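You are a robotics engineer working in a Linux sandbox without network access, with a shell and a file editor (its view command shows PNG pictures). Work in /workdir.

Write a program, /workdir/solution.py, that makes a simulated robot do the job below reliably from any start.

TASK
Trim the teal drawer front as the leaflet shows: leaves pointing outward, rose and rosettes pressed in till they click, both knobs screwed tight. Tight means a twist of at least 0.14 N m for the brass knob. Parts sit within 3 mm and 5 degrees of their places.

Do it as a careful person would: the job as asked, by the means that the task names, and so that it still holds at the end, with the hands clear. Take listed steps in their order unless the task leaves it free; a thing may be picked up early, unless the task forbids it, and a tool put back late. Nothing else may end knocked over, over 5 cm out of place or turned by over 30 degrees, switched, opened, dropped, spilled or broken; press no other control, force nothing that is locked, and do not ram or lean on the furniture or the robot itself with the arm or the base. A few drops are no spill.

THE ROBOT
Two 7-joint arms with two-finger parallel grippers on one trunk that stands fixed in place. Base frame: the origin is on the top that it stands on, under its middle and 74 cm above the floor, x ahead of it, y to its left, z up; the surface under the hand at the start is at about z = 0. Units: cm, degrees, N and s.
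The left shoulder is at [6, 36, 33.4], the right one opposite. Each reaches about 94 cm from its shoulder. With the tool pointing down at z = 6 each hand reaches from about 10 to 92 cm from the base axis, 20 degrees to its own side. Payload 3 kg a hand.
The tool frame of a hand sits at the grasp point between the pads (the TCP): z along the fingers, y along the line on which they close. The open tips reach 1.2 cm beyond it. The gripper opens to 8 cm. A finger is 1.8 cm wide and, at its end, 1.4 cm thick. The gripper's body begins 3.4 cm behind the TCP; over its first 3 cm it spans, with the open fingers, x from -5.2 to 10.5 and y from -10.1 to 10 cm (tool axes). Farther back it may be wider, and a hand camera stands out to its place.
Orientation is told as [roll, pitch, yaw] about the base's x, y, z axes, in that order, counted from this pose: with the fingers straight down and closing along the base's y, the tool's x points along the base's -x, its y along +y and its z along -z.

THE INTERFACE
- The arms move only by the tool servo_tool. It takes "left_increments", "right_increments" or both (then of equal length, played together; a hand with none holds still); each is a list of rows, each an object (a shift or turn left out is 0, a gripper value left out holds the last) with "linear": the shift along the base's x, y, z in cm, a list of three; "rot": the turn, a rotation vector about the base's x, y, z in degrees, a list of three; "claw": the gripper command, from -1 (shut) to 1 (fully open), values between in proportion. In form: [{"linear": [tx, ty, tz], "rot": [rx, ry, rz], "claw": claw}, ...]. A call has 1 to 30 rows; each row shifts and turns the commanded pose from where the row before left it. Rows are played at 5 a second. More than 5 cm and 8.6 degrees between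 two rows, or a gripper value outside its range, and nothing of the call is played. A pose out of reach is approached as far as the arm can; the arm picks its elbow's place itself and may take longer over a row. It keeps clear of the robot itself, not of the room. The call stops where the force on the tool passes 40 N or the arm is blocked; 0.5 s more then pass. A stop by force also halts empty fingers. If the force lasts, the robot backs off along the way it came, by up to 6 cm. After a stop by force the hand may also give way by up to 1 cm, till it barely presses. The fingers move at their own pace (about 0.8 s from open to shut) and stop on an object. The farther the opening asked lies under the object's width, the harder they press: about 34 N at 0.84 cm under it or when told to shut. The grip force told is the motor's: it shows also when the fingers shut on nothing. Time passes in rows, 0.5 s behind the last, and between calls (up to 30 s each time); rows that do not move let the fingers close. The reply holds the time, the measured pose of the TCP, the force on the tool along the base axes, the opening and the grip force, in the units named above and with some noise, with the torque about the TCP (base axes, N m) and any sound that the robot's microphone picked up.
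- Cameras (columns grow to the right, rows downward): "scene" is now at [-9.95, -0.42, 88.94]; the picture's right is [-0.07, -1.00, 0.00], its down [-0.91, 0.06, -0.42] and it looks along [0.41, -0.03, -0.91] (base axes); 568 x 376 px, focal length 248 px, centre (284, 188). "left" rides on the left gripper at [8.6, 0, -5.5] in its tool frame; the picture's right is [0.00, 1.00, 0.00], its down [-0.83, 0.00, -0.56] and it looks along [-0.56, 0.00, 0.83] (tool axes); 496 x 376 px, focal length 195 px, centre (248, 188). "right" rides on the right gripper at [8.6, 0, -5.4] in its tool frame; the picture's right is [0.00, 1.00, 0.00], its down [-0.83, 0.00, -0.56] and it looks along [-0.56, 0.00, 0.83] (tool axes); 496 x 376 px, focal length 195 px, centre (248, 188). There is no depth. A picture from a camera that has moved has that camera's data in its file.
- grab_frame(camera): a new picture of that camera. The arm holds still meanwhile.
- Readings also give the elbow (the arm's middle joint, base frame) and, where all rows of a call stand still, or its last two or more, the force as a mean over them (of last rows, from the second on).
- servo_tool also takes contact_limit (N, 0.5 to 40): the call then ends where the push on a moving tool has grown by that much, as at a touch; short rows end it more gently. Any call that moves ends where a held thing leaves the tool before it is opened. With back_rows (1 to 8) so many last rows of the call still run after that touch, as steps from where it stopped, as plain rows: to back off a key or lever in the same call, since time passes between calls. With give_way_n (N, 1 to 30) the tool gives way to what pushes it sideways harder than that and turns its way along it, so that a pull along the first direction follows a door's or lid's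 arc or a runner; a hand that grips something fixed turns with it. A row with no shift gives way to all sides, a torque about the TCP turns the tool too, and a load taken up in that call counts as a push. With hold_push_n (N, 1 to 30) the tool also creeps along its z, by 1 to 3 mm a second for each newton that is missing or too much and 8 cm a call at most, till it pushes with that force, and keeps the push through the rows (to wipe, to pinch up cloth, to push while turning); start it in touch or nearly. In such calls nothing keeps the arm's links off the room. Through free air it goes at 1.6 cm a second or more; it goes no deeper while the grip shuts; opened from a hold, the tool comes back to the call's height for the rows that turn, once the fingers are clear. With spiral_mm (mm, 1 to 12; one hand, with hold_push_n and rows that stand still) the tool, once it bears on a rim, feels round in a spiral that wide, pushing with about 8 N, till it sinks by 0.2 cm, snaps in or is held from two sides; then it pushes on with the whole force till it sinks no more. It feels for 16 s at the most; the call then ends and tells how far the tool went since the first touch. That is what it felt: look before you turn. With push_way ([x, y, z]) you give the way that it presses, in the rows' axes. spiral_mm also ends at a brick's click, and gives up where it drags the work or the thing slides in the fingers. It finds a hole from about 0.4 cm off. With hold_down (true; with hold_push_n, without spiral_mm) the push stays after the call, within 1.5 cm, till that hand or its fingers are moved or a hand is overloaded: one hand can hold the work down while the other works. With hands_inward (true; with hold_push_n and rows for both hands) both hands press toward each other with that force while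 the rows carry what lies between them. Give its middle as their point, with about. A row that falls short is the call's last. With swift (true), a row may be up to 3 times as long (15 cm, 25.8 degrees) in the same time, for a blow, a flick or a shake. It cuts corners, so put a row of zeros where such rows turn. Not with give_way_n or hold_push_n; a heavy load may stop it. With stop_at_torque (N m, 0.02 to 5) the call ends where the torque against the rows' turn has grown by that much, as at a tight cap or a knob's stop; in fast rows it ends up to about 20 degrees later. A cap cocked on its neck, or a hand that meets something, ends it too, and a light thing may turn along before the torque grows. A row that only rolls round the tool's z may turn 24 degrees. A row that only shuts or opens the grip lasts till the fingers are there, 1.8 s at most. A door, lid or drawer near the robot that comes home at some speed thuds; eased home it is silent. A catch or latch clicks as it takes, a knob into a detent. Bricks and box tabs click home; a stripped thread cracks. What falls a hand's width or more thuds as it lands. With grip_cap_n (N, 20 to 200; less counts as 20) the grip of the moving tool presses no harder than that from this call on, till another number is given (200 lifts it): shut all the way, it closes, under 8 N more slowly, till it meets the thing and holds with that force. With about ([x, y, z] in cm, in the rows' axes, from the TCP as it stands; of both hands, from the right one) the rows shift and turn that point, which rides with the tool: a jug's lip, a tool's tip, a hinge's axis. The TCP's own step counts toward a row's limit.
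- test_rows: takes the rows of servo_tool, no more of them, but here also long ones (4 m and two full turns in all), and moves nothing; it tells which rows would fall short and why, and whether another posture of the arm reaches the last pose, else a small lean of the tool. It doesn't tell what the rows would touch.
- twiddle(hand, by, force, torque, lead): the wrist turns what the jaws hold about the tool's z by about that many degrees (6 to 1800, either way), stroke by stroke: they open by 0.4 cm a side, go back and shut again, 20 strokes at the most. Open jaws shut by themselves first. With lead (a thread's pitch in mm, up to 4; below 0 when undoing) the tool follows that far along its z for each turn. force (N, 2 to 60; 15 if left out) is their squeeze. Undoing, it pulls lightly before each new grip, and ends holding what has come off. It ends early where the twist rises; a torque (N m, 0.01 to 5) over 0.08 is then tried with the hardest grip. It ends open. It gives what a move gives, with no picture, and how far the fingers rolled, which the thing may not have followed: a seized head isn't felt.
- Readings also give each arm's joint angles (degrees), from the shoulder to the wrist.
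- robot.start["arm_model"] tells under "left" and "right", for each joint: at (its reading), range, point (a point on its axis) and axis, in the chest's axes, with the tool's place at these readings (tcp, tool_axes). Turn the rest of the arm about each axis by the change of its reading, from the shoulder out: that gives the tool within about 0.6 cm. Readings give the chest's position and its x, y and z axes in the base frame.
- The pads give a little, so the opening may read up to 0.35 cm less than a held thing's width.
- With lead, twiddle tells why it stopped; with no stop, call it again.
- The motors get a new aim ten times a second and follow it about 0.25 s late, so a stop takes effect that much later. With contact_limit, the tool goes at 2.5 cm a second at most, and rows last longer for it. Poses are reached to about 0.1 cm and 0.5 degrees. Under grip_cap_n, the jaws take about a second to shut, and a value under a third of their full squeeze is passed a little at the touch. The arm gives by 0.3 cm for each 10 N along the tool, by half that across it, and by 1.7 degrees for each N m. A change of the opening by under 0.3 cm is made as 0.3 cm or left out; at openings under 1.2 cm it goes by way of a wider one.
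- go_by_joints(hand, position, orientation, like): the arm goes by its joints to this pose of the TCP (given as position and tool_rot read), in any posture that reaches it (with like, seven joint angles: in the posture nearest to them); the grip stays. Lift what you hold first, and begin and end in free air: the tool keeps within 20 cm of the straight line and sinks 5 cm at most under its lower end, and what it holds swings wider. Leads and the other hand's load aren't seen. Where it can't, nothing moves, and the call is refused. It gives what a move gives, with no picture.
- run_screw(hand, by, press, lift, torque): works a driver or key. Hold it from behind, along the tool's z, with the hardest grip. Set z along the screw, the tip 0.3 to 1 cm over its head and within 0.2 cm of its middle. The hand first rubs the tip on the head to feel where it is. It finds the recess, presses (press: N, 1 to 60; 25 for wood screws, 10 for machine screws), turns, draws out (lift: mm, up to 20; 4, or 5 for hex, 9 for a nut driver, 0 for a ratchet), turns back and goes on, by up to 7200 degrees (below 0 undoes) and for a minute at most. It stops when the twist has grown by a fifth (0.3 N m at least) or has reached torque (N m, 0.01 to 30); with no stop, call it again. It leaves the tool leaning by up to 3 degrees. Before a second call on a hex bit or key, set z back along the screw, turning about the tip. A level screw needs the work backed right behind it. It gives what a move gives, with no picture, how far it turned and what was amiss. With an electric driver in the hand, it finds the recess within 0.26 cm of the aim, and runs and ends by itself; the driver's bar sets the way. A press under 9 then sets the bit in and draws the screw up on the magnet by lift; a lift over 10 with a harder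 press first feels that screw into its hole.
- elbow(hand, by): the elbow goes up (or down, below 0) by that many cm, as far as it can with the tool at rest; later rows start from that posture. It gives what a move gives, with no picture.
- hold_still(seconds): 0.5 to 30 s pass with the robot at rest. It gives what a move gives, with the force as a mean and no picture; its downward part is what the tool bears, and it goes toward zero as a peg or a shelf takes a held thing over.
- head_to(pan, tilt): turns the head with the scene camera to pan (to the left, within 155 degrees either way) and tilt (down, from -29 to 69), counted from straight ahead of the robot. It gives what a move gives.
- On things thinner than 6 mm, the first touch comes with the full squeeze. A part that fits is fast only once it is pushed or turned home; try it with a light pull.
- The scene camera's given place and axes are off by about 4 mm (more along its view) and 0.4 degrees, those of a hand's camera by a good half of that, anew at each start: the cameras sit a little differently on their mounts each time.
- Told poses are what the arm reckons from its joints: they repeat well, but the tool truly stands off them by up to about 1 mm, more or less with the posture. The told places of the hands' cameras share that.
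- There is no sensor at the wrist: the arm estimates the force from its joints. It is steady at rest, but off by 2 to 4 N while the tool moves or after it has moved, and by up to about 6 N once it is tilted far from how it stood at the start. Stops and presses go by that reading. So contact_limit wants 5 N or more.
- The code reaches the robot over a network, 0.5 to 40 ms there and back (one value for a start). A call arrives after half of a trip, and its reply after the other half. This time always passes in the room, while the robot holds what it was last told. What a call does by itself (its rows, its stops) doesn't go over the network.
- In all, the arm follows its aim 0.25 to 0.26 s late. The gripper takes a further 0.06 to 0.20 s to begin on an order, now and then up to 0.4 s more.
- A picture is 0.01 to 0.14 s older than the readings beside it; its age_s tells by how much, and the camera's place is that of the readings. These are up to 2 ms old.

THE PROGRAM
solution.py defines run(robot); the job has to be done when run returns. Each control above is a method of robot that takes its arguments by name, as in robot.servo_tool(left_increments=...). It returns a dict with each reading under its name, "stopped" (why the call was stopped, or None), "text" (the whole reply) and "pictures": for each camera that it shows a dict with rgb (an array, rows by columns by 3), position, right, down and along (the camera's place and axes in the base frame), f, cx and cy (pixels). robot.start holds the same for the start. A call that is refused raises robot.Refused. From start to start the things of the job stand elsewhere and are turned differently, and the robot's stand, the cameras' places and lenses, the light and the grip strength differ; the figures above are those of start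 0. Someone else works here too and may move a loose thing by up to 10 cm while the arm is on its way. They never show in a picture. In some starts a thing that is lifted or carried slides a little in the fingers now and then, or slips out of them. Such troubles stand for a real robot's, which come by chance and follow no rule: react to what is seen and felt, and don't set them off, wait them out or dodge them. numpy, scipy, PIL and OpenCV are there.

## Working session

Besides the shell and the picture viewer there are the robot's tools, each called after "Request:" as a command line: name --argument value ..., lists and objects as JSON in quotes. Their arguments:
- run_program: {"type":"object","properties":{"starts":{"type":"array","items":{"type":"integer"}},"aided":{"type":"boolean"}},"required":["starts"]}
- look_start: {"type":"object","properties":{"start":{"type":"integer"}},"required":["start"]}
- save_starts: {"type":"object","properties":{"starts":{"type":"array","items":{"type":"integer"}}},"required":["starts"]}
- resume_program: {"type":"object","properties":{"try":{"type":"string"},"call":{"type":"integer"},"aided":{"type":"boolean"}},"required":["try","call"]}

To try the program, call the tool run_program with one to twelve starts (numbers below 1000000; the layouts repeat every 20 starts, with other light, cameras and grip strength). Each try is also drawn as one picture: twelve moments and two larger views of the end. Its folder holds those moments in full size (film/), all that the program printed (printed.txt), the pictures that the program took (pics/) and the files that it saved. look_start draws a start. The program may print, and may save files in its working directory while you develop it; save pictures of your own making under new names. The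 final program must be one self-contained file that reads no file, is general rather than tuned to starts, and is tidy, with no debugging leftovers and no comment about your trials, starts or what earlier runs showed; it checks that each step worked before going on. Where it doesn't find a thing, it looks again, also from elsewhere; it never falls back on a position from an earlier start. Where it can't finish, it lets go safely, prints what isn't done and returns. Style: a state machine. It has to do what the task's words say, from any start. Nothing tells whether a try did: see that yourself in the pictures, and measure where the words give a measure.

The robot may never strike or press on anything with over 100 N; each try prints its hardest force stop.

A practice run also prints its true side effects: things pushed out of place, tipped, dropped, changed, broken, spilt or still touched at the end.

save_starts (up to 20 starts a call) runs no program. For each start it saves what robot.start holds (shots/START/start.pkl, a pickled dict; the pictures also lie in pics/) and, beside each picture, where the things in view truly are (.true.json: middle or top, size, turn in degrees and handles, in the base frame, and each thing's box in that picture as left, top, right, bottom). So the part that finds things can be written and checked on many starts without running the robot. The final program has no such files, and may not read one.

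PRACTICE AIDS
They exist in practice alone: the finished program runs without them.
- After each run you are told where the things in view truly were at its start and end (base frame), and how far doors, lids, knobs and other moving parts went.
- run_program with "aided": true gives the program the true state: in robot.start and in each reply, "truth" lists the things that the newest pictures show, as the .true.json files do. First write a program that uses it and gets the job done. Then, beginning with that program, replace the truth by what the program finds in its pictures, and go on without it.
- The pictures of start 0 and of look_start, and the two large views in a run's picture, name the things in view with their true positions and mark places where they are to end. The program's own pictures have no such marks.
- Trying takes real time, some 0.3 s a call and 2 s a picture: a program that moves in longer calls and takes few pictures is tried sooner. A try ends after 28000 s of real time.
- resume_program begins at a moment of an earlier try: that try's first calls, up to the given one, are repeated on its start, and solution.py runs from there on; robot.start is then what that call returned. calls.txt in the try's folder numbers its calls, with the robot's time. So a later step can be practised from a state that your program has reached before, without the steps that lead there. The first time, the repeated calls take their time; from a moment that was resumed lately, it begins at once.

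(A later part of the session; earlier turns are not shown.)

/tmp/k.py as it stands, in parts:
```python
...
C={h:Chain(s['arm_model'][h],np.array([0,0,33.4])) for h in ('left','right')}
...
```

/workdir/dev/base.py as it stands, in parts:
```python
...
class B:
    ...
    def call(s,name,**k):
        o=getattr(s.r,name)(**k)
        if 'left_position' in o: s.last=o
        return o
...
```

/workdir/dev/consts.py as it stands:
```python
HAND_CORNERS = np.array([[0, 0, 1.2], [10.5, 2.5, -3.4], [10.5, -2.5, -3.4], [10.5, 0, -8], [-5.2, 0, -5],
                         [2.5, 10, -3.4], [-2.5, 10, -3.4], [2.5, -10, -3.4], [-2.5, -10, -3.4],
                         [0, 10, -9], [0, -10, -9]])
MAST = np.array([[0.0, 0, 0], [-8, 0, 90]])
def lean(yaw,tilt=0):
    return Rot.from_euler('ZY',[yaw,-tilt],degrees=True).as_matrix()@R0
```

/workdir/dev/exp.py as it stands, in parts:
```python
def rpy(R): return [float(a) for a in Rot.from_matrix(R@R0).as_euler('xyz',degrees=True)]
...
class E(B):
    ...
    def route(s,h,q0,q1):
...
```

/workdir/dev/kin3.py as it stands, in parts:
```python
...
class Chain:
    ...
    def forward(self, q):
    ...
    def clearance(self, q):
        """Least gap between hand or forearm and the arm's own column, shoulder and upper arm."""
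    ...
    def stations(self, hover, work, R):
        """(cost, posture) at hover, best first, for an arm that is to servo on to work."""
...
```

```bash
cd /workdir; cat dev/kin3.py; cat dev/exp.py; cat dev/show.py; cat dev/pr.sh
```

```text
# ---------------------------------------------------------------- arm model

def segment_distance(points, a, b):
    t = np.clip((points - a) @ (b - a) / ((b - a) @ (b - a)), 0, 1)
    return np.linalg.norm(points - a - t[:, None] * (b - a), axis=1)


class Chain:
    """Kinematics of one arm, for choosing postures and joint paths."""

    SOFT = np.array([12, 10, 12, 3, 5, 4, 10.0])

    def __init__(self, model, chest):
        self.at = np.array(model['at'], float)
        self.low, self.high = np.array(model['range'], float).T
        self.points = np.array(model['point']) + chest
        axes = np.array(model['axis'], float)
        self.axes = axes / np.linalg.norm(axes, axis=1)[:, None]
        self.cross = np.array([np.cross(np.eye(3), a) for a in self.axes])
        self.cross2 = self.cross @ self.cross
        self.tcp = np.array(model['tcp']) + chest
        self.frame = Rot.from_matrix(np.array(model['tool_axes']).T).as_matrix()
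        self.shoulder = self.points[0]

    def forward(self, q):
        a = np.radians(q - self.at)[:, None, None]
        turns = np.eye(3) + np.sin(a) * self.cross + (1 - np.cos(a)) * self.cross2
        R, t = np.eye(3), np.zeros(3)
        points, axes = np.empty((7, 3)), np.empty((7, 3))
        for i in range(7):
            points[i], axes[i] = R @ self.points[i] + t, R @ self.axes[i]
            R = R @ turns[i]
            t = points[i] - R @ self.points[i]
        return R @ self.tcp + t, R @ self.frame, points, axes

    def clearance(self, q):
        """Least gap between hand or forearm and the arm's own column, shoulder and upper arm."""
        p, R, joints, axes = self.forward(q)
        shoulder, upper, elbow, wrist = joints[[0, 2, 3, 4]]
        forearm = (elbow - wrist) / np.linalg.norm(elbow - wrist)
        balls = np.vstack([p + HAND_CORNERS @ R.T, p - np.outer([8, 16, 24], R[:, 2]),
                           wrist - 8.5 * axes[5] + np.outer([0, 7, 14], forearm),
                           wrist + 6 * axes[5]])
        radii = np.r_[np.full(len(HAND_CORNERS), 1.0), np.full(3, 5.5), np.full(4, 4.5)]
        gaps = [segment_distance(balls, shoulder * [1, 1, 0], shoulder) - 7 - radii,
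                segment_distance(balls, shoulder - 6.5 * axes[1], shoulder + 6.5 * axes[1]) - 6.5 - radii,
                segment_distance(balls, shoulder, upper) - 6 - radii,
                segment_distance(np.vstack([balls, elbow]), *MAST) - 12]
        return min(g.min() for g in gaps)

    def strain(self, q):
        """Cost of a posture: near joint ends, near itself, or with the elbow swung out."""
        ends = (np.exp((self.low - q) / self.SOFT) + np.exp((q - self.high) / self.SOFT)).sum()
        swung = 1e-5 * q[2] ** 2 + (q[1] * np.sin(np.radians(q[2])) / 45) ** 2
        return 3 * ends + swung + np.exp(min(5, (1 - self.clearance(q)) / 1.5))

    def solve(self, p, R, seed, relax=0):
        """Joint angles near seed for a tool pose, eased along the self-motion; None if out of reach."""
        q = np.clip(np.array(seed, float), self.low + 1, self.high - 1)
        stride = 6.0
        for _ in range(40 + 3 * relax):
            pq, Rq, joints, axes = self.forward(q)
            J = np.vstack([np.cross(axes, pq - joints).T, 20 * axes.T])
            error = np.r_[p - pq, 20 * Rot.from_matrix(R @ Rq.T).as_rotvec()]
            size = np.linalg.norm(error)
            step = np.degrees(J.T @ np.linalg.solve(J @ J.T + (0.01 + 0.3 * size) * np.eye(6), error))
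            step /= max(1, np.abs(step).max() / 15)
            if size < 0.3 and relax and stride > 1:
                relax -= 1
                free = np.linalg.svd(J)[2][6] * stride
                best = min((0, 1, -1), key=lambda s: self.strain(q + step + s * free))
                step += best * free
                stride *= 1 if best else 0.5
            elif size < 0.01:
                return q
            q = np.clip(q + step, self.low + 0.5, self.high - 0.5)
        return None

    def follow(self, q, p, R):
        """Postures along a straight tool move from posture q; None if it falls short."""
        start = self.forward(q)[0]
        path = [q]
        for t in np.linspace(0, 1, int(np.linalg.norm(p - start) / 1.2) + 2)[1:]:
            path.append(self.solve(start + t * (p - start), R, path[-1]))
            if path[-1] is None:
                return None
        return path

    def stations(self, hover, work, R):
        """(cost, posture) at hover, best first, for an arm that is to servo on to work."""
        offset = work - self.shoulder
        bearing = np.degrees(np.arctan2(offset[1], offset[0])) * self.axes[0][2]
        found = []
        for lean, twist, roll, bend in ((10, 0, 0, 25), (15, -45, -145, -20), (15, 45, 145, -20)):
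            seed = np.array([bearing - twist, lean, twist, 155, roll, bend, 0.0])
            spin = Rot.from_matrix(R @ self.forward(seed)[1].T).as_rotvec(degrees=True)
            seed[6] = (spin @ self.forward(seed)[3][6] - self.low[6] + 16) % 360 + self.low[6] - 16
            q = self.solve((hover + work) / 2, R, seed, relax=25)
            if q is None or (abs(q[4]) > 90 and q[1] < 0):
                continue
            up, down = self.follow(q, hover, R), self.follow(q, work, R)
            if up and down:
                found.append((max(self.strain(s) for s in up + down), up[-1]))
        return sorted(found, key=lambda f: f[0])
def rpy(R): return [float(a) for a in Rot.from_matrix(R@R0).as_euler('xyz',degrees=True)]
HANDPTS=np.vstack([HAND_CORNERS,[[0,0,2.4]]])
class E(B):
    def __init__(s,robot):
        super().__init__(robot)
        s.C={h:Chain(robot.start['arm_model'][h],np.array([0,0,33.4])) for h in ('left','right')}
    def q(s,h): return np.array(s.last[h+'_joint angles'])
    def route(s,h,q0,q1):
        C=s.C[h]; best=None
        for k,d in enumerate(([0,0],[0,-8],[0,-16],[-8,-16],[-8,-28])):
            dq=np.zeros(7); dq[[1,3]]=d
            way=[q0,q1] if k==0 else [q0,q0+dq+(q1-q0)*.15,q1+dq-(q1-q0)*.15,q1]
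            Q=np.vstack([np.linspace(a,b,int(np.abs(b-a).max()/8)+2) for a,b in zip(way,way[1:])])
            H=np.array([p+HANDPTS@R.T for p,R,_,_ in map(C.forward,Q)]); cl=np.array([C.clearance(q) for q in Q])
            low=H[...,2].min(1); 
            bad=max(0,min(7.5,low[0],low[-1])-.3-low.min())+max(0,min(2,cl[0],cl[-1])-.3-cl.min())+max(0,(H[...,0]-.6*H[...,2]).max()-48)
            if best is None or bad<best[0]: best=(bad,way,k)
            if bad==0: break
        return best
    def travel(s,h,hover,R,work=None):
        C=s.C[h]; q0=s.q(h); hover=np.array(hover,float); work=hover-[0,0,1] if work is None else np.array(work,float)
        opts=[]
        for c,q in C.stations(hover,work,R):
            bad,way,k=s.route(h,q0,q); opts.append((c+5*bad+np.abs(q-q0).max()/200+.1*k,bad,way,k,c))
        opts.sort(key=lambda o:o[0])
        if not opts: raise RuntimeError('no posture %s'%hover)
        _,bad,way,k,c=opts[0]; hops=[]
        for a,b in zip(way,way[1:]):
            n=1
            while True:
                T=np.linspace(0,1,8*n+1); P=np.array([C.forward(a+(b-a)*t)[0] for t in T])
                if np.linalg.norm(P-np.array([np.interp(T,T[::8],P[::8,i]) for i in range(3)]).T,axis=1).max()<8: break
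                n+=1
            hops+=list(np.linspace(a,b,n+1)[1:])
        t=s.last['clock']
        for i,q in enumerate(hops):
            p,Rq=(hover,R) if i==len(hops)-1 else C.forward(q)[:2]
            o=s.call('go_by_joints',hand=h,position=[float(a) for a in p],orientation=rpy(Rq),like=[float(a) for a in q])
            if np.abs(s.q(h)-q).max()>8: print('  posture differs',np.round(q),s.q(h))
        s.rep(h,'travel %s cost %.1f bad %.1f via %d hops %d dt %.1f'%(np.round(hover,1),c,bad,k,len(hops),o['clock']-t),o)
    def mv(s,h,p,R,**k): return s.go(h,p,np.round(rpy(R),2),**k)
    def fin(s,h,p,R,**k): s.mv(h,p,R,quiet=True,**k); return s.mv(h,p,R,quiet=k.get('q',False))
    def truth(s,h,name,near,tag):
        o=s.call('grab_frame',camera=h); pickle.dump(dict(o,last=s.last),open(tag+'.pkl','wb'))
        T=[t for t in o.get('truth',[]) if name in t['name']]
        if T:
            t=min(T,key=lambda t:np.linalg.norm(np.array(t['centre'][:2])-near[:2])); print('    TRUTH',t['centre'],t['yaw'],t['tilt'],t['foot_top_z'])
    def pick(s,h,xy,R,width,z,tag,hov=10.5):
        s.call('servo_tool',**{h+'_increments':[{'claw':claw_of(width+1.3)}]})
        s.travel(h,[*xy,hov],R,[*xy,z]); s.shot(h,tag+'_a')
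        s.mv(h,[*xy,z+1.8],R,step=.8,quiet=True); s.shot(h,tag+'_b')
        s.mv(h,[*xy,z],R,step=.4,contact_limit=10,quiet=True); s.shot(h,tag+'_bb')
        s.grip(h,0); s.shot(h,tag+'_c')
        s.mv(h,[*xy,z+1.5],R,step=.3,quiet=True)
        s.mv(h,[*xy,hov],R,step=.8,quiet=True); s.shot(h,tag+'_d')
    def over(s,h,P,R,z,tag,hov=10.5):
        s.travel(h,[*P,hov],R,[*P,z])
        s.mv(h,[*P,z+3.3],R,step=.8,quiet=True); s.shot(h,tag+'_e')
        s.mv(h,[*P,z+1.1],R,step=.5,quiet=True); s.mv(h,[*P,z+1.1],R,quiet=True); s.shot(h,tag+'_f')
import sys,pickle,cv2,numpy as np,glob,os
# show.py out.png scale cols rot files...
out,sc,cols,rot=sys.argv[1],float(sys.argv[2]),int(sys.argv[3]),int(sys.argv[4])
ims=[]
for f in sys.argv[5:]:
    if f.endswith('.pkl'):
        o=pickle.load(open(f,'rb')); im=list(o['pictures'].values())[0]['rgb'][...,::-1]
    else: im=cv2.imread(f)
    if rot: im=im[::-1,::-1]
    im=cv2.resize(np.ascontiguousarray(im),None,fx=sc,fy=sc,interpolation=cv2.INTER_CUBIC)
    cv2.putText(im,os.path.basename(f)[:-4],(5,16),0,.55,(0,0,255),1)
    ims.append(im)
H=max(i.shape[0] for i in ims);W=max(i.shape[1] for i in ims)
ims=[np.pad(i,((0,H-i.shape[0]),(0,W-i.shape[1]),(0,0))) for i in ims]
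while len(ims)%cols: ims.append(ims[0]*0)
cv2.imwrite(out,np.vstack([np.hstack(ims[i:i+cols]) for i in range(0,len(ims),cols)]))
d=${1:-$(ls -d runs/*/ | tail -1)}; sed -e "s/the force on the tool changed by as much as was asked; the commanded pose now lies on the row's line, as far along as the tool got/TOUCH/; s/ (right hand)//; s/ (left hand)//; s/  */ /g" $d/printed.txt | cut -c1-${2:-600}
```

View /workdir/start0/pics/000_scene.png

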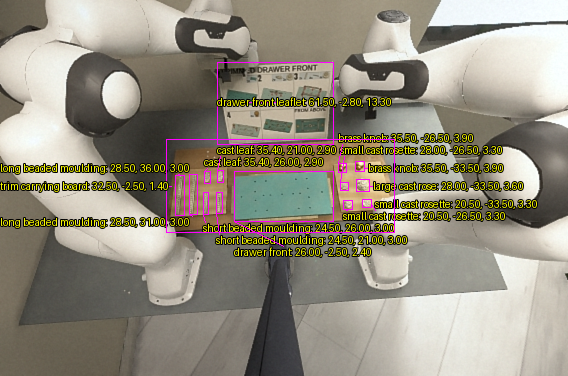

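```bash
cd /workdir; ls runs/007_start0 runs/008_start0 runs/003_start7 runs/005_start0; python3 dev/show.py v/a.png 1 3 1 runs/008_start0/leaf1_{a,b,bb,c,d,e,f,g}.pkl runs/008_start0/long1_d.pkl; python3 dev/show.py v/b.png 1 3 1 runs/007_start0/rose_{a,b,d,e}.pkl runs/007_start0/ros1_{d,e}.pkl runs/007_start0/knob_{b,d,e}.pkl
```

```text
runs/003_start7:
calls.txt
film
film.png
front.pkl
leaf_00.pkl
leaf_01.pkl
leaf_02.pkl
leaf_10.pkl
leaf_11.pkl
leaf_12.pkl
leaf_all.pkl
ltray.pkl
ltray2.pkl
ltray3.pkl
pics
printed.txt
rtray.pkl
rtray2.pkl
rtray3.pkl
solution.py

runs/005_start0:
calls.txt
film
film.png
front180.pkl
near21_24.pkl
near26_24.pkl
near26_35.pkl
near33_28.pkl
near36_28.pkl
pics
printed.txt
solution.py

runs/007_start0:
calls.txt
film
film.png
knob_a.pkl
knob_b.pkl
knob_c.pkl
knob_d.pkl
knob_e.pkl
knob_f.pkl
pics
printed.txt
ros1_a.pkl
ros1_b.pkl
ros1_c.pkl
ros1_d.pkl
ros1_e.pkl
rose_a.pkl
rose_b.pkl
rose_c.pkl
rose_d.pkl
rose_e.pkl
rose_f.pkl
solution.py

runs/008_start0:
calls.txt
film
film.png
leaf1_a.pkl
leaf1_b.pkl
leaf1_bb.pkl
leaf1_c.pkl
leaf1_d.pkl
leaf1_e.pkl
leaf1_f.pkl
leaf1_g.pkl
long1_a.pkl
long1_b.pkl
long1_bb.pkl
long1_c.pkl
long1_d.pkl
pics
printed.txt
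solution.py
```

View /workdir/v/a.png

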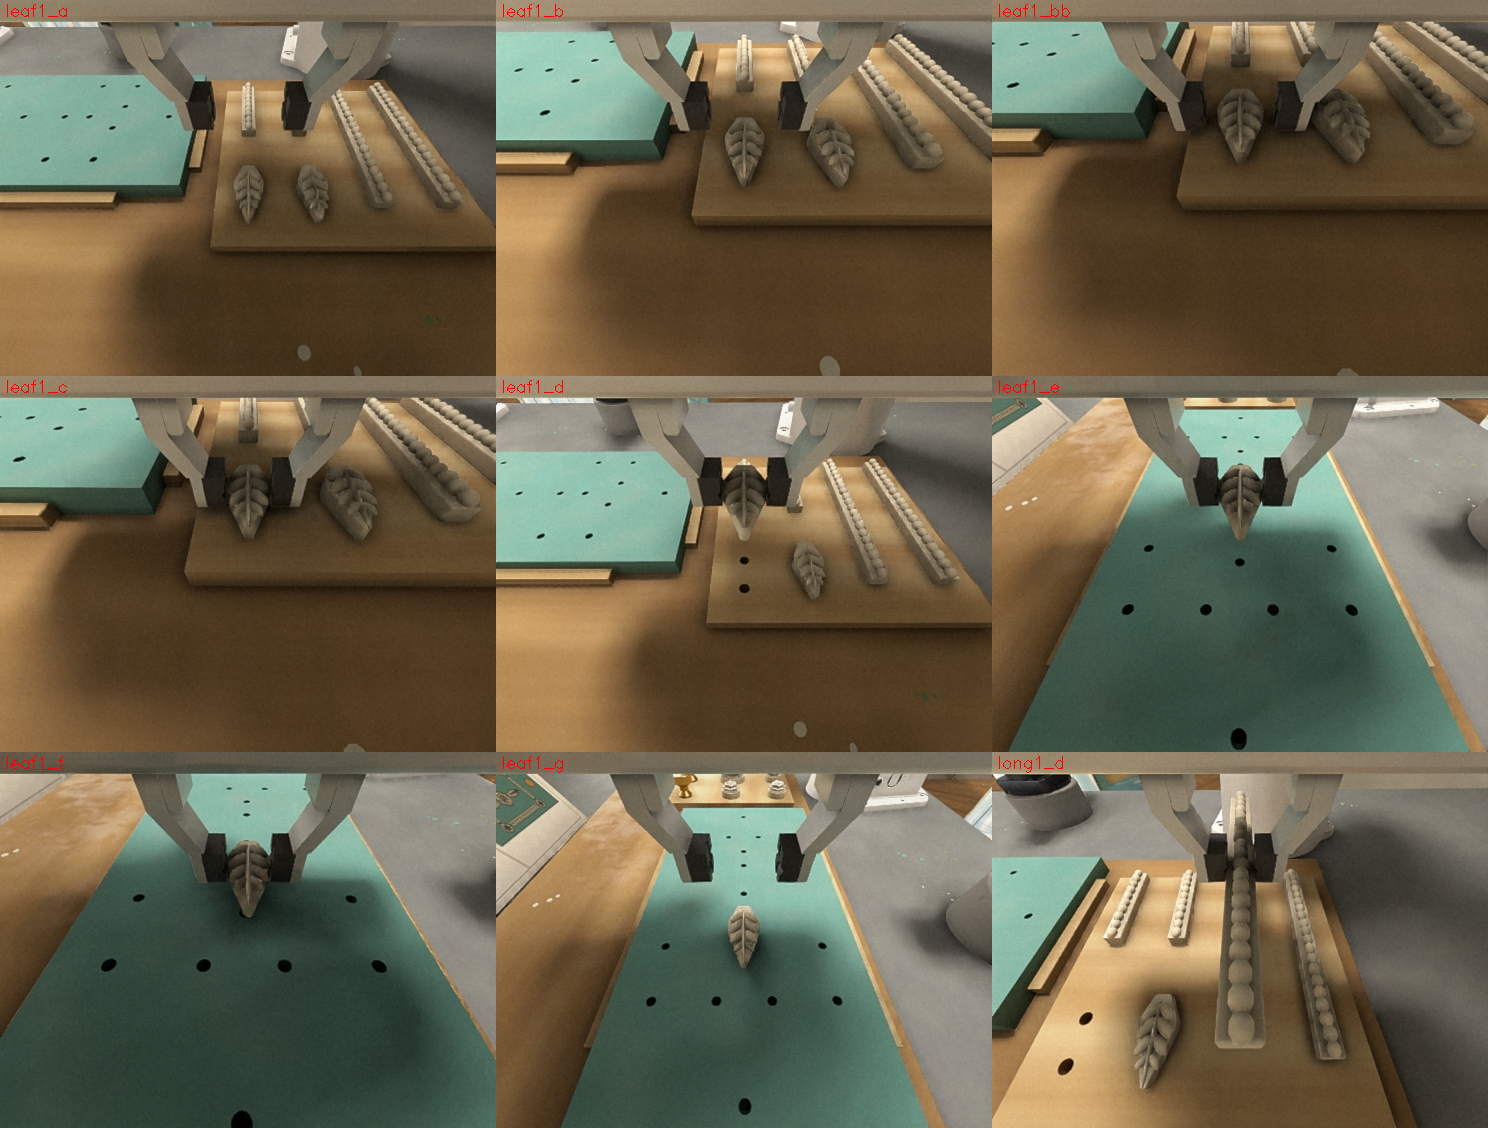

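View /workdir/v/b.png

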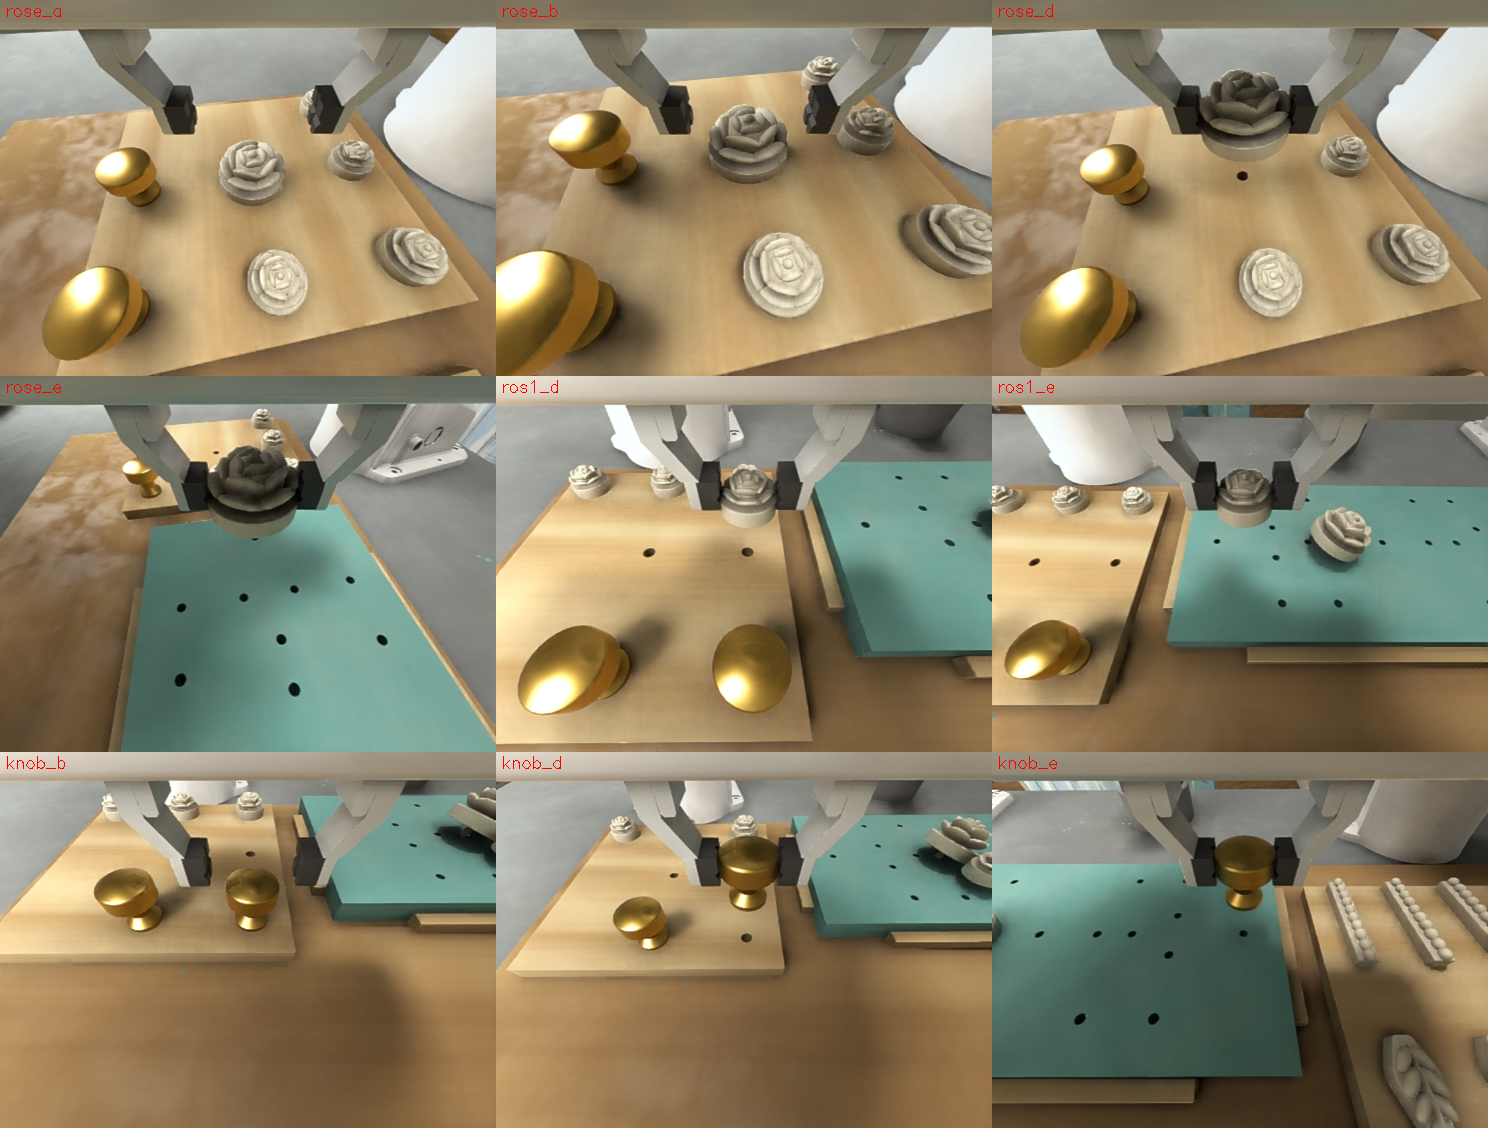

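```bash
cd /workdir; tail -8 runs/008_start0/calls.txt | cut -c1-400; bash dev/pr.sh runs/008_start0 300 | tail -12; python3 - <<'E'
import pickle,numpy as np
s=pickle.load(open('shots/0/start.pkl','rb'))
print(s.keys())
for h in ('left','right'):
    m=s['arm_model'][h]
    for k in m: print(h,k,np.round(m[k],2).tolist() if not isinstance(m[k],str) else m[k])
E
```

```text
50 59.3 s grab_frame
51 60.8 s servo_tool
52 60.9 s grab_frame
53 61.8 s servo_tool
54 61.8 s grab_frame
55 63.3 s servo_tool
56 65.2 s servo_tool
57 65.3 s grab_frame
 s.travel(h,[*P,hov],R,[*P,z])
 ~~~~~~~~^^^^^^^^^^^^^^^^^^^^^
 File "solution.py", line 185, in travel
 o=s.call('go_by_joints',hand=h,position=[float(a) for a in p],orientation=rpy(Rq),like=[float(a) for a in q])
 File "solution.py", line 10, in call
 o=getattr(s.r,name)(**k)
 ~~~~~~~~~~~~^^
Refused: it found no way there; nothing moved
dict_keys(['stopped', 'text', 'clock', 'left_position', 'left_tool_rot', 'left_contact_force', 'left_ft_torque', 'left_finger_gap', 'left_finger_force', 'left_joint angles', 'left_elbow', 'right_position', 'right_tool_rot', 'right_contact_force', 'right_ft_torque', 'right_finger_gap', 'right_finger_force', 'right_joint angles', 'right_elbow', 'chest position', 'chest axes', 'head pan, tilt', 'pictures', 'arm_model'])
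left at [14.15, 17.71, 7.96, 106.23, -2.93, 56.18, 23.49]
left range [[-164.0, 164.0], [-99.0, 99.0], [-164.0, 164.0], [6.0, 174.0], [-164.0, 164.0], [-33.0, 179.0], [-209.0, 119.0]]
left point [[6.0, 36.0, 0.0], [6.0, 36.0, 0.0], [15.32, 33.65, 30.11], [22.59, 30.64, 27.62], [56.27, 16.55, 13.14], [56.27, 16.55, 13.14], [64.36, 13.06, 2.45]]
left axis [[0.0, 0.0, -1.0], [0.24, 0.97, 0.0], [-0.29, 0.07, -0.95], [0.37, 0.93, -0.04], [-0.76, 0.33, 0.56], [0.4, 0.92, 0.0], [-0.0, 0.0, 1.0]]Traceback (most recent call last):
  File "<stdin>", line 6, in <module>
    return _wrapfunc(a, 'round', decimals=decimals, out=out)
    return _wrapit(obj, method, *args, **kwds)
    result = getattr(arr, method)(*args, **kwds)
numpy._core._exceptions._UFuncOutputCastingError: Cannot cast ufunc 'multiply' output from dtype('float64') to dtype('bool') with casting rule 'same_kind'
```

```bash
cd /workdir; cat dev/base.py dev/consts.py dev/kin3.py dev/exp.py > solution.py; cat >> solution.py <<'E'

def run(robot):
    e=E(robot) if 'arm_model' in robot.start else None
    if e is None:
        print(robot.start.keys()); return
    o=e.call('hold_still',seconds=.5); h='left'; C=e.C[h]
    q0=e.q(h); print('q0',q0, C.clearance(q0))
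    def tryq(q,tag,back=True):
        p,R=C.forward(q)[:2]
        try:
            o=e.call('go_by_joints',hand=h,position=[float(a) for a in p],orientation=rpy(R),like=[float(a) for a in q])
            print(tag,'ok',np.round(q),np.round(p),np.round(e.q(h)-q),o['stopped'])
        except robot.Refused as r:
            print(tag,'REFUSED',np.round(q),np.round(p),r); return False
        if back: tryq(q0,'   back',False)
        return True
    R=lean(-90); hover=np.array([32,-2.5,10.5]); work=np.array([32,-2.5,4.6])
    for c,q1 in C.stations(hover,work,R):
        bad,way,k=e.route(h,q0,q1); print('station',round(c,1),np.round(q1),bad,k)
        for t in (.1,.25,.5,1):
            tryq(q0+(way[1]-q0)*t,'t=%s'%t)
    for i in range(7):
        for d in (-10,10):
            q=q0.copy(); q[i]+=d
            if (q>C.high-1).any() or (q<C.low+1).any() or C.forward(q)[0][2]<9.5: continue
            tryq(q,'j%d %d'%(i+1,d))
E
```

```text
(no output)
```

Request:
resume_program --try "008_start0" --call 57

```text
start 0: the program ran to its end; ended at 91 s after 27 calls; force stops 0; side effects: trim bar1 is still touched; picture: runs/009_start0/film.png
truly, at the start (base frame, cm): long beaded moulding middle [28.5, 36.0, 3.0], turned 0.0 degrees; long beaded moulding middle [28.5, 31.0, 3.0], turned 0.0 degrees; short beaded moulding middle [24.5, 26.0, 3.0], turned 0.0 degrees; short beaded moulding middle [24.5, 21.0, 3.0], turned 0.0 degrees; cast leaf middle [35.4, 26.0, 2.9], turned 0.0 degrees; cast leaf middle [35.4, 21.0, 2.9], turned 0.0 degrees; small cast rosette middle [20.5, -26.5, 3.3], turned -90.0 degrees; small cast rosette middle [20.5, -33.5, 3.3], turned -90.0 degrees; small cast rosette middle [28.0, -26.5, 3.3], turned -90.0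 degrees; large cast rose middle [28.0, -33.5, 3.6], turned -90.0 degrees; brass knob middle [35.5, -26.5, 3.9], turned -90.0 degrees; brass knob middle [35.5, -33.5, 3.9], turned -90.0 degrees; drawer front leaflet middle [61.5, -2.8, 13.3], turned -90.0 degrees; trim carrying board middle [32.5, -2.5, 1.4], turned -90.0 degrees; drawer front middle [26.0, -2.5, 2.4], turned -90.0 degrees
truly, at the end (base frame, cm): long beaded moulding middle [28.5, 36.0, 3.0], turned 0.0 degrees; long beaded moulding middle [28.5, 31.0, 9.1], turned 0.0 degrees; short beaded moulding middle [24.5, 26.0, 3.0], turned 0.0 degrees; short beaded moulding middle [24.5, 21.0, 3.0], turned 0.0 degrees; cast leaf middle [35.4, 26.0, 2.9], turned 0.0 degrees; cast leaf middle [26.0, 3.2, 4.3], turned 90.0 degrees; small cast rosette middle [20.5, -26.5, 3.3], turned -90.0 degrees; small cast rosette middle [20.5, -33.5, 3.3], turned -90.0 degrees; small cast rosette middle [28.0, -26.5, 3.3], turned -90.0 degrees; large cast rose middle [28.0, -33.5, 3.6], turned -90.0 degrees; brass knob middle [35.5, -26.5, 3.9], turned -90.0 degrees; brass knob middle [35.5, -33.5, 3.9], turned -90.0 degrees; drawer front middle [25.9, -2.4, 2.4], turned -90.0 degrees; trim carrying board middle [32.5, -2.5, 1.4], turned -90.0 degrees
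  10.  63. 155. 140. -17.  35.] [33. 31. 10.] [-2.  0.  2.  0. -2. -0.  3.] None
   back ok [-49.  10.  70. 157. 155. -22.  43.] [28. 31. 10.] [ 1.  0. -1. -0. -0.  0.  0.] None
t=0.25 ok [-24.  10.  53. 154. 116. -10.  24.] [40. 26. 10.] [-1. -0.  1.  0. -1. -0.  1.] None
   back ok [-49.  10.  70. 157. 155. -22.  43.] [28. 31. 10.] [ 1. -0. -1.  0.  0.  0. -1.] None
t=0.5 REFUSED [  1.  11.  37. 150.  77.   1.   5.] [44. 14. 11.] it found no way there; nothing moved
t=1 REFUSED [ 51.  11.   5. 144.  -2.  24. -32.] [32. -2. 11.] it found no way there; nothing moved
j1 -10 ok [-59.  10.  70. 157. 155. -22.  43.] [29. 35. 10.] [-2.  1.  3.  0. -2. -0.  3.] None
   back ok [-49.  10.  70. 157. 155. -22.  43.] [28. 31. 10.] [-1. -0.  1.  0.  0.  0. -0.] None
j1 10 ok [-39.  10.  70. 157. 155. -22.  43.] [27. 27. 10.] [-1.  1.  2.  0. -2. -0.  3.] None
   back ok [-49.  10.  70. 157. 155. -22.  43.] [28. 31. 10.] [ 0.  0. -0.  0. -0.  0.  1.] None
j2 -10 ok [-49.  -0.  70. 157. 155. -22.  43.] [31. 34. 13.] [-1.  0.  1. -0. -0. -0.  0.] None
   back ok [-49.  10.  70. 157. 155. -22.  43.] [28. 31. 10.] [-1.  0.  1.  0. -0.  0.  1.] None
j3 -10 ok [-49.  10.  60. 157. 155. -22.  43.] [28. 35. 10.] [-4.  1.  4.  0. -2. -0.  3.] None
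   back ok [-49.  10.  70. 157. 155. -22.  43.] [28. 31. 10.] [-0. -0.  1.  0.  0.  0.  0.] None
j3 10 ok [-49.  10.  80. 157. 155. -22.  43.] [28. 27. 11.] [ 1. -1. -2. -0.  3.  0. -4.] None
   back ok [-49.  10.  70. 157. 155. -22.  43.] [28. 31. 10.] [ 0.  0. -0.  0. -0.  0.  0.] None
j4 -10 ok [-49.  10.  70. 147. 155. -22.  43.] [37. 28. 13.] [-0.  0.  0. -0. -0. -0. -0.] None
   back ok [-49.  10.  70. 157. 155. -22.  43.] [28. 31. 10.] [ 0. -0. -0.  0.  0.  0. -0.] None
j5 -10 ok [-49.  10.  70. 157. 145. -22.  43.] [31. 33. 11.] [ 2. -0. -3. -0.  2.  0. -3.] None
   back ok [-49.  10.  70. 157. 155. -22.  43.] [28. 31. 10.] [ 1. -0. -1. -0.  0. -0. -0.] None
j6 -10 ok [-49.  10.  70. 157. 155. -32.  43.] [26. 33. 12.] [-1.  0.  2.  0. -1.  0.  2.] None
   back ok [-49.  10.  70. 157. 155. -22.  43.] [28. 31. 10.] [-1.  1.  2.  0. -2. -0.  2.] None
j7 -10 ok [-49.  10.  70. 157. 155. -22.  33.] [28. 31. 10.] [-1.  0.  2.  0. -1. -0.  1.] None
   back ok [-49.  10.  70. 157. 155. -22.  43.] [28. 31. 10.] [ 1. -0. -2. -0.  1.  0. -2.] None
j7 10 ok [-49.  10.  70. 157. 155. -22.  53.] [28. 31. 10.] [-1.  0.  0.  0. -0.  0.  0.] None
   back ok [-49.  10.  70. 157. 155. -22.  43.] [28. 31. 10.] [ 0.  0. -1. -0.  1.  0. -1.] None
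```

```bash
cd /workdir; head -5 runs/009_start0/printed.txt | cut -c1-200; bash dev/pr.sh runs/008_start0 260 | head -24; sed -n '/^def run/,$p' runs/008_start0/solution.py
```

```text
q0 [-49.4   9.7  69.7 156.7 155.4 -21.7  43. ] 5.633709812545163
station 0.0 [ 51.  11.   5. 144.  -2.  24. -32.] 0 0
t=0.1 ok [-39.  10.  63. 155. 140. -17.  35.] [33. 31. 10.] [-2.  0.  2.  0. -2. -0.  3.] None
   back ok [-49.  10.  70. 157. 155. -22.  43.] [28. 31. 10.] [ 1.  0. -1. -0. -0.  0.  0.] None
t=0.25 ok [-24.  10.  53. 154. 116. -10.  24.] [40. 26. 10.] [-1. -0.  1.  0. -1. -0.  1.] None
l travel [35. 21. 10.5] cost 0.6 bad 0.0 via 0 hops 1 dt 4.3 -> [35.02, 21.0, 10.49] [0.1, 0.0, -180.0] F [-1.0, -0.8, -1.0] g 3.57 0.1 [35, -6, -9, 169, -3, 16, -151] 
l grip 0 -> [34.97, 20.99, 4.03] [-0.4, 0.0, -180.0] F [-0.2, 0.3, -0.1] g 2.24 33.6 [32, 11, -3, 167, 4, 2, -155] 
 posture differs [ 55. 2. 4. 158. -1. 19. -31.] [ 41.9 2.2 16.7 158.3 -1.5 19.6 -30.2]
l travel [26. 2.7 10.5] cost 0.1 bad 0.0 via 0 hops 1 dt 3.7 -> [25.99, 2.73, 10.55] [-0.1, -0.1, -90.2] F [-1.6, -0.9, -0.5] g 2.24 34.4 [42, 2, 17, 158, -2, 20, -30] 
 try (0, 0.1) [-0.04 0.05 0.76] [-1.6, 0.3, 0.3] [0.0, 0.2, -90.1]
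 try (0, 0.2) [0. 0.18 0.77] [-1.4, -0.2, 0.4] [0.0, 0.2, -90.1]
 try (0, -0.1) [ 0. -0.07 0.78] [-0.9, -1.2, -0.1] [0.0, 0.2, -90.1]
 try (0, -0.2) [ 0.07 -0.25 -0.01] [-1.1, -0.8, -0.2] [0.0, -0.1, -90.2]
 try (0.1, 0) [ 0.15 -0.01 0.76] [-1.2, 0.4, 0.8] [0.0, -0.1, -90.1]
 try (0.2, 0) [0.19 0.02 0.76] [-0.7, 0.5, 0.1] [0.0, -0.1, -89.6]
 try (0, 0) [-0.01 0.04 0.76] [0.5, -0.7, -0.1] [0.0, -0.1, -90.1]
l grip 3.3 -> [25.99, 2.74, 5.4] [0.0, -0.1, -90.1] F [0.6, -0.8, -0.2] g 3.33 0.0 [44, 13, 12, 157, -14, 11, -21] 
 TRUTH [26.0, 3.2, 4.3] 90.0 0 [3.3, 5.3]
l travel [28.5 31. 10.5] cost 1.3 bad 0.0 via 0 hops 2 dt 5.3 -> [28.48, 31.04, 10.43] [-0.3, 0.2, -180.0] F [0.3, -0.3, -0.8] g 2.73 0.0 [-45, 8, 66, 157, 157, -21, 41] 
l grip 0 -> [28.49, 31.05, 4.07] [-0.1, -0.1, 180.0] F [-0.3, -1.0, -0.3] g 1.29 34.6 [0, 16, 28, 160, 129, -10, 77] 
Traceback (most recent call last):
 File "solution.py", line 222, in run
 b.over(h,P,R,4.65,'long1')
 ~~~~~~^^^^^^^^^^^^^^^^^^^^
 File "solution.py", line 204, in over
def run(robot):
    b=E(robot); h='left'; F=np.array([26,-2.5])
    b.go('left',[45,35,30],quiet=True); b.go('right',[40,-48,27],quiet=True)
    def tries(h,P,R,z,ds):
        for d in ds:
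            b.mv(h,[*(P+d),z+1.1],R,step=.5,quiet=True); b.mv(h,[*(P+d),z+1.1],R,quiet=True)
            o=b.mv(h,[*(P+d),z-.3],R,step=.1,contact_limit=6,quiet=True); print('   try',d,np.round(np.array(o[h+'_position'])-[*P,z],2),o[h+'_contact_force'],o[h+'_tool_rot'])
    def done(h,P,R,w,name,tag):
        b.grip(h,w+1.0); b.mv(h,[*P,10.5],R,step=.8,quiet=True); b.truth(h,name,P,tag+'_g')
    # leaf
    b.pick(h,(35.0,21),lean(180),2.3,4.05,'leaf1'); P=F+(0,5.2); R=lean(-90)
    b.over(h,P,R,4.65,'leaf1')
    tries(h,P,R,4.65,[(0,.1),(0,.2),(0,-.1),(0,-.2),(.1,0),(.2,0),(0,0)]); done(h,P,R,2.3,'leaf',"leaf1")
    # long moulding
    b.pick(h,(28.5,31),lean(180),1.4,4.05,'long1'); P=F+(6,0); R=lean(-90)
    b.over(h,P,R,4.65,'long1')
    tries(h,P,R,4.65,[(0,.1),(0,.15),(0,.2),(.1,0),(.15,0),(0,0)]); done(h,P,R,1.4,'long',"long1")
    b.pick(h,(26.5,26),lean(180),1.4,4.05,'short1'); P=F+(-2,10); R=lean(0)
    b.over(h,P,R,4.65,'short1')
    tries(h,P,R,4.65,[(0,0)]); done(h,P,R,1.4,'short',"short1")
    b.travel('left',(40,48,27),lean(0))
    h='right'; R=lean(120)
    b.pick(h,(28,-33.5),R,4.6,4.1,'rose'); P=F
    b.over(h,P,R,4.7,'rose')
    tries(h,P,R,4.7,[(.2,0),(.15,0),(.1,0),(0,.1),(0,0)])
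    for lim in (8,8,8): o=b.mv(h,[*P,4.0],R,step=.1,contact_limit=lim)
    done(h,P,R,4.6,'rose','rose')
    for xy,R,z,P,tag in [((28,-26.5),lean(180),4.1,F+(6,10),'ros1'),((20.5,-33.5),lean(190,14),4.25,F+(-6,-10),'ros2'),((20.5,-40.5),lean(165,14),4.25,F+(6,-10),'ros3')]:
        b.pick(h,xy,R,3,z,tag,hov=9.8); b.over(h,P,R,z+.6,tag)
        tries(h,P,R,z+.6,[(.25,0) if tag=='ros1' else (0,0)])
        o=b.call('servo_tool',right_increments=[{}]*5,hold_push_n=25,spiral_mm=4,push_way=[0,0,-1]); b.rep(h,'spiral',o)
        done(h,P,R,3,'rosette',tag)
```

View /workdir/runs/009_start0/film.png

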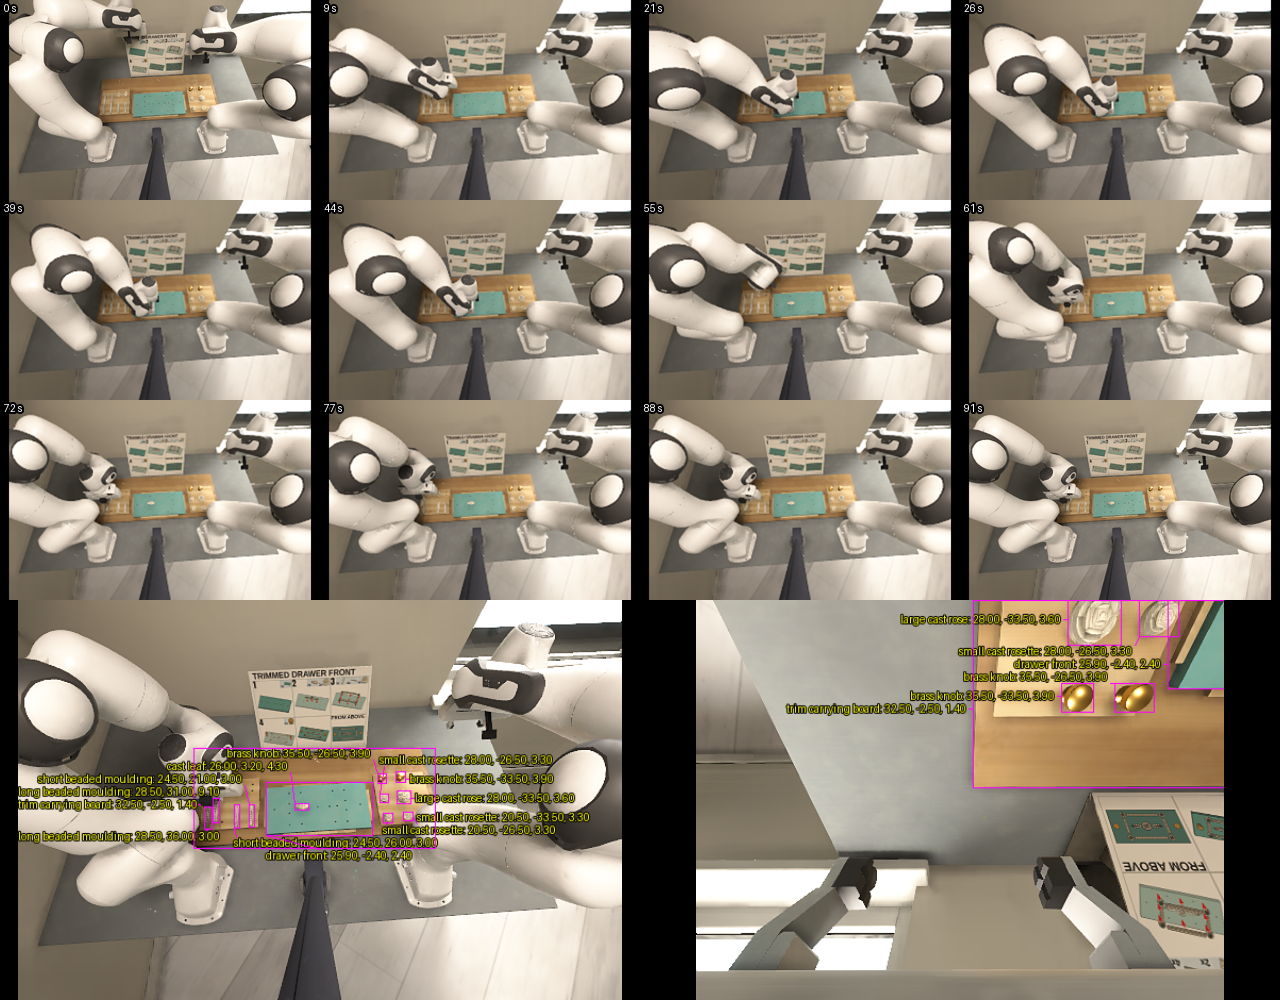

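```bash
cd /workdir; cat dev/base.py dev/consts.py dev/kin3.py dev/exp.py > solution.py; cat >> solution.py <<'E'

def run(robot):
    e=E(robot)
    o=e.call('hold_still',seconds=.5); h='left'; C=e.C[h]
    q0=e.q(h)
    def tryq(q,tag):
        p,R=C.forward(q)[:2]
        tl=np.degrees(np.arccos(-R[2,2]))
        try:
            o=e.call('go_by_joints',hand=h,position=[float(a) for a in p],orientation=rpy(R),like=[float(a) for a in q])
            print(tag,'ok',np.round(q),np.round(p),'tilt %.0f cl %.1f'%(tl,C.clearance(q)),np.abs(e.q(h)-q).max().round()); return True
        except robot.Refused as r:
            print(tag,'REFUSED',np.round(q),np.round(p),'tilt %.0f cl %.1f'%(tl,C.clearance(q))); return False
    q1=np.array([51.,11,5,144,-2,24,-32])
    for t in (.25,.3,.35,.4,.45,.5,.55,.6,.7,.8,1): tryq(q0+(q1-q0)*t,'t=%s'%t)
    print('back')
    for t in (0,.25,.5,.75): 
        if tryq(q0+(q1-q0)*t,'t=%s'%t): break
    for t in (.5,.25,0): tryq(q0+(q1-q0)*t,'t=%s'%t)
    print('lifted')
    up=np.array([0,-12,0,0,0,0,0])
    tryq(q0+up,'up'); tryq(q1+up,'t=1'); tryq((q0+q1)/2+up,'t=.5'); tryq(q1+up,'t=1')
E
```

```text
(no output)
```

Request:
resume_program --try "008_start0" --call 57

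```text
start 0: the program ran to its end; ended at 91 s after 22 calls; force stops 0; side effects: trim bar1 is still touched; picture: runs/010_start0/film.png
truly, at the start (base frame, cm): long beaded moulding middle [28.5, 36.0, 3.0], turned 0.0 degrees; long beaded moulding middle [28.5, 31.0, 3.0], turned 0.0 degrees; short beaded moulding middle [24.5, 26.0, 3.0], turned 0.0 degrees; short beaded moulding middle [24.5, 21.0, 3.0], turned 0.0 degrees; cast leaf middle [35.4, 26.0, 2.9], turned 0.0 degrees; cast leaf middle [35.4, 21.0, 2.9], turned 0.0 degrees; small cast rosette middle [20.5, -26.5, 3.3], turned -90.0 degrees; small cast rosette middle [20.5, -33.5, 3.3], turned -90.0 degrees; small cast rosette middle [28.0, -26.5, 3.3], turned -90.0 degrees; large cast rose middle [28.0, -33.5, 3.6], turned -90.0 degrees; brass knob middle [35.5, -26.5, 3.9], turned -90.0 degrees; brass knob middle [35.5, -33.5, 3.9], turned -90.0 degrees; drawer front leaflet middle [61.5, -2.8, 13.3], turned -90.0 degrees; trim carrying board middle [32.5, -2.5, 1.4], turned -90.0 degrees; drawer front middle [26.0, -2.5, 2.4], turned -90.0 degrees
truly, at the end (base frame, cm): long beaded moulding middle [28.5, 36.0, 3.0], turned 0.0 degrees; long beaded moulding middle [34.4, -6.1, 19.7], turned 89.0 degrees; short beaded moulding middle [24.5, 26.0, 3.0], turned 0.0 degrees; short beaded moulding middle [24.5, 21.0, 3.0], turned 0.0 degrees; cast leaf middle [35.4, 26.0, 2.9], turned 0.0 degrees; cast leaf middle [26.0, 3.2, 4.3], turned 90.0 degrees; small cast rosette middle [20.5, -26.5, 3.3], turned -90.0 degrees; small cast rosette middle [20.5, -33.5, 3.3], turned -90.0 degrees; small cast rosette middle [28.0, -26.5, 3.3], turned -90.0 degrees; large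 cast rose middle [28.0, -33.5, 3.6], turned -90.0 degrees; brass knob middle [35.5, -26.5, 3.9], turned -90.0 degrees; brass knob middle [35.5, -33.5, 3.9], turned -90.0 degrees; trim carrying board middle [32.5, -2.5, 1.4], turned -90.0 degrees; drawer front middle [25.9, -2.4, 2.4], turned -90.0 degrees; drawer front leaflet middle [61.5, -2.8, 13.3], turned -90.0 degrees
t=0.25 ok [-24.  10.  54. 154. 116. -10.  24.] [40. 26. 10.] tilt 16 cl 11.8 3.0
t=0.3 ok [-19.  10.  50. 153. 108.  -8.  20.] [41. 24. 10.] tilt 18 cl 12.2 2.0
t=0.35 ok [-14.  10.  47. 152. 100.  -6.  17.] [43. 22. 10.] tilt 20 cl 12.7 4.0
t=0.4 ok [ -9.  10.  44. 152.  92.  -3.  13.] [44. 19. 11.] tilt 21 cl 13.4 3.0
t=0.45 ok [ -4.  10.  41. 151.  85.  -1.   9.] [44. 17. 11.] tilt 22 cl 14.3 1.0
t=0.5 ok [  1.  10.  37. 150.  77.   1.   6.] [44. 14. 11.] tilt 22 cl 15.2 1.0
t=0.55 ok [  6.  10.  34. 150.  69.   3.   2.] [44. 11. 11.] tilt 22 cl 16.3 2.0
t=0.6 ok [ 11.  10.  31. 149.  61.   6.  -2.] [43.  8. 12.] tilt 22 cl 17.5 1.0
t=0.7 ok [ 21.  11.  24. 148.  45.  10. -10.] [41.  4. 12.] tilt 19 cl 19.2 1.0
t=0.8 ok [ 31.  11.  18. 147.  29.  15. -17.] [38.  0. 12.] tilt 15 cl 15.1 1.0
t=1 ok [ 51.  11.   5. 144.  -2.  24. -32.] [32. -3. 11.] tilt 1 cl 8.4 1.0
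back
t=0 REFUSED [-49.  10.  70. 157. 155. -22.  43.] [28. 31. 10.] tilt 0 cl 5.6
t=0.25 REFUSED [-24.  10.  54. 154. 116. -10.  24.] [40. 26. 10.] tilt 16 cl 11.8
t=0.5 ok [  1.  10.  37. 150.  77.   1.   6.] [44. 14. 11.] tilt 22 cl 15.2 3.0
t=0.5 ok [  1.  10.  37. 150.  77.   1.   6.] [44. 14. 11.] tilt 22 cl 15.2 3.0
t=0.25 REFUSED [-24.  10.  54. 154. 116. -10.  24.] [40. 26. 10.] tilt 16 cl 11.8
t=0 REFUSED [-49.  10.  70. 157. 155. -22.  43.] [28. 31. 10.] tilt 0 cl 5.6
lifted
up REFUSED [-49.  -2.  70. 157. 155. -22.  43.] [31. 34. 13.] tilt 12 cl 5.6
t=1 ok [ 51.  -1.   5. 144.  -2.  24. -32.] [34. -6. 21.] tilt 13 cl 8.2 14.0
t=.5 ok [  1.  -2.  37. 150.  77.   1.   6.] [48. 14. 20.] tilt 31 cl 15.2 9.0
t=1 ok [ 51.  -1.   5. 144.  -2.  24. -32.] [34. -6. 21.] tilt 13 cl 8.2 3.0
```

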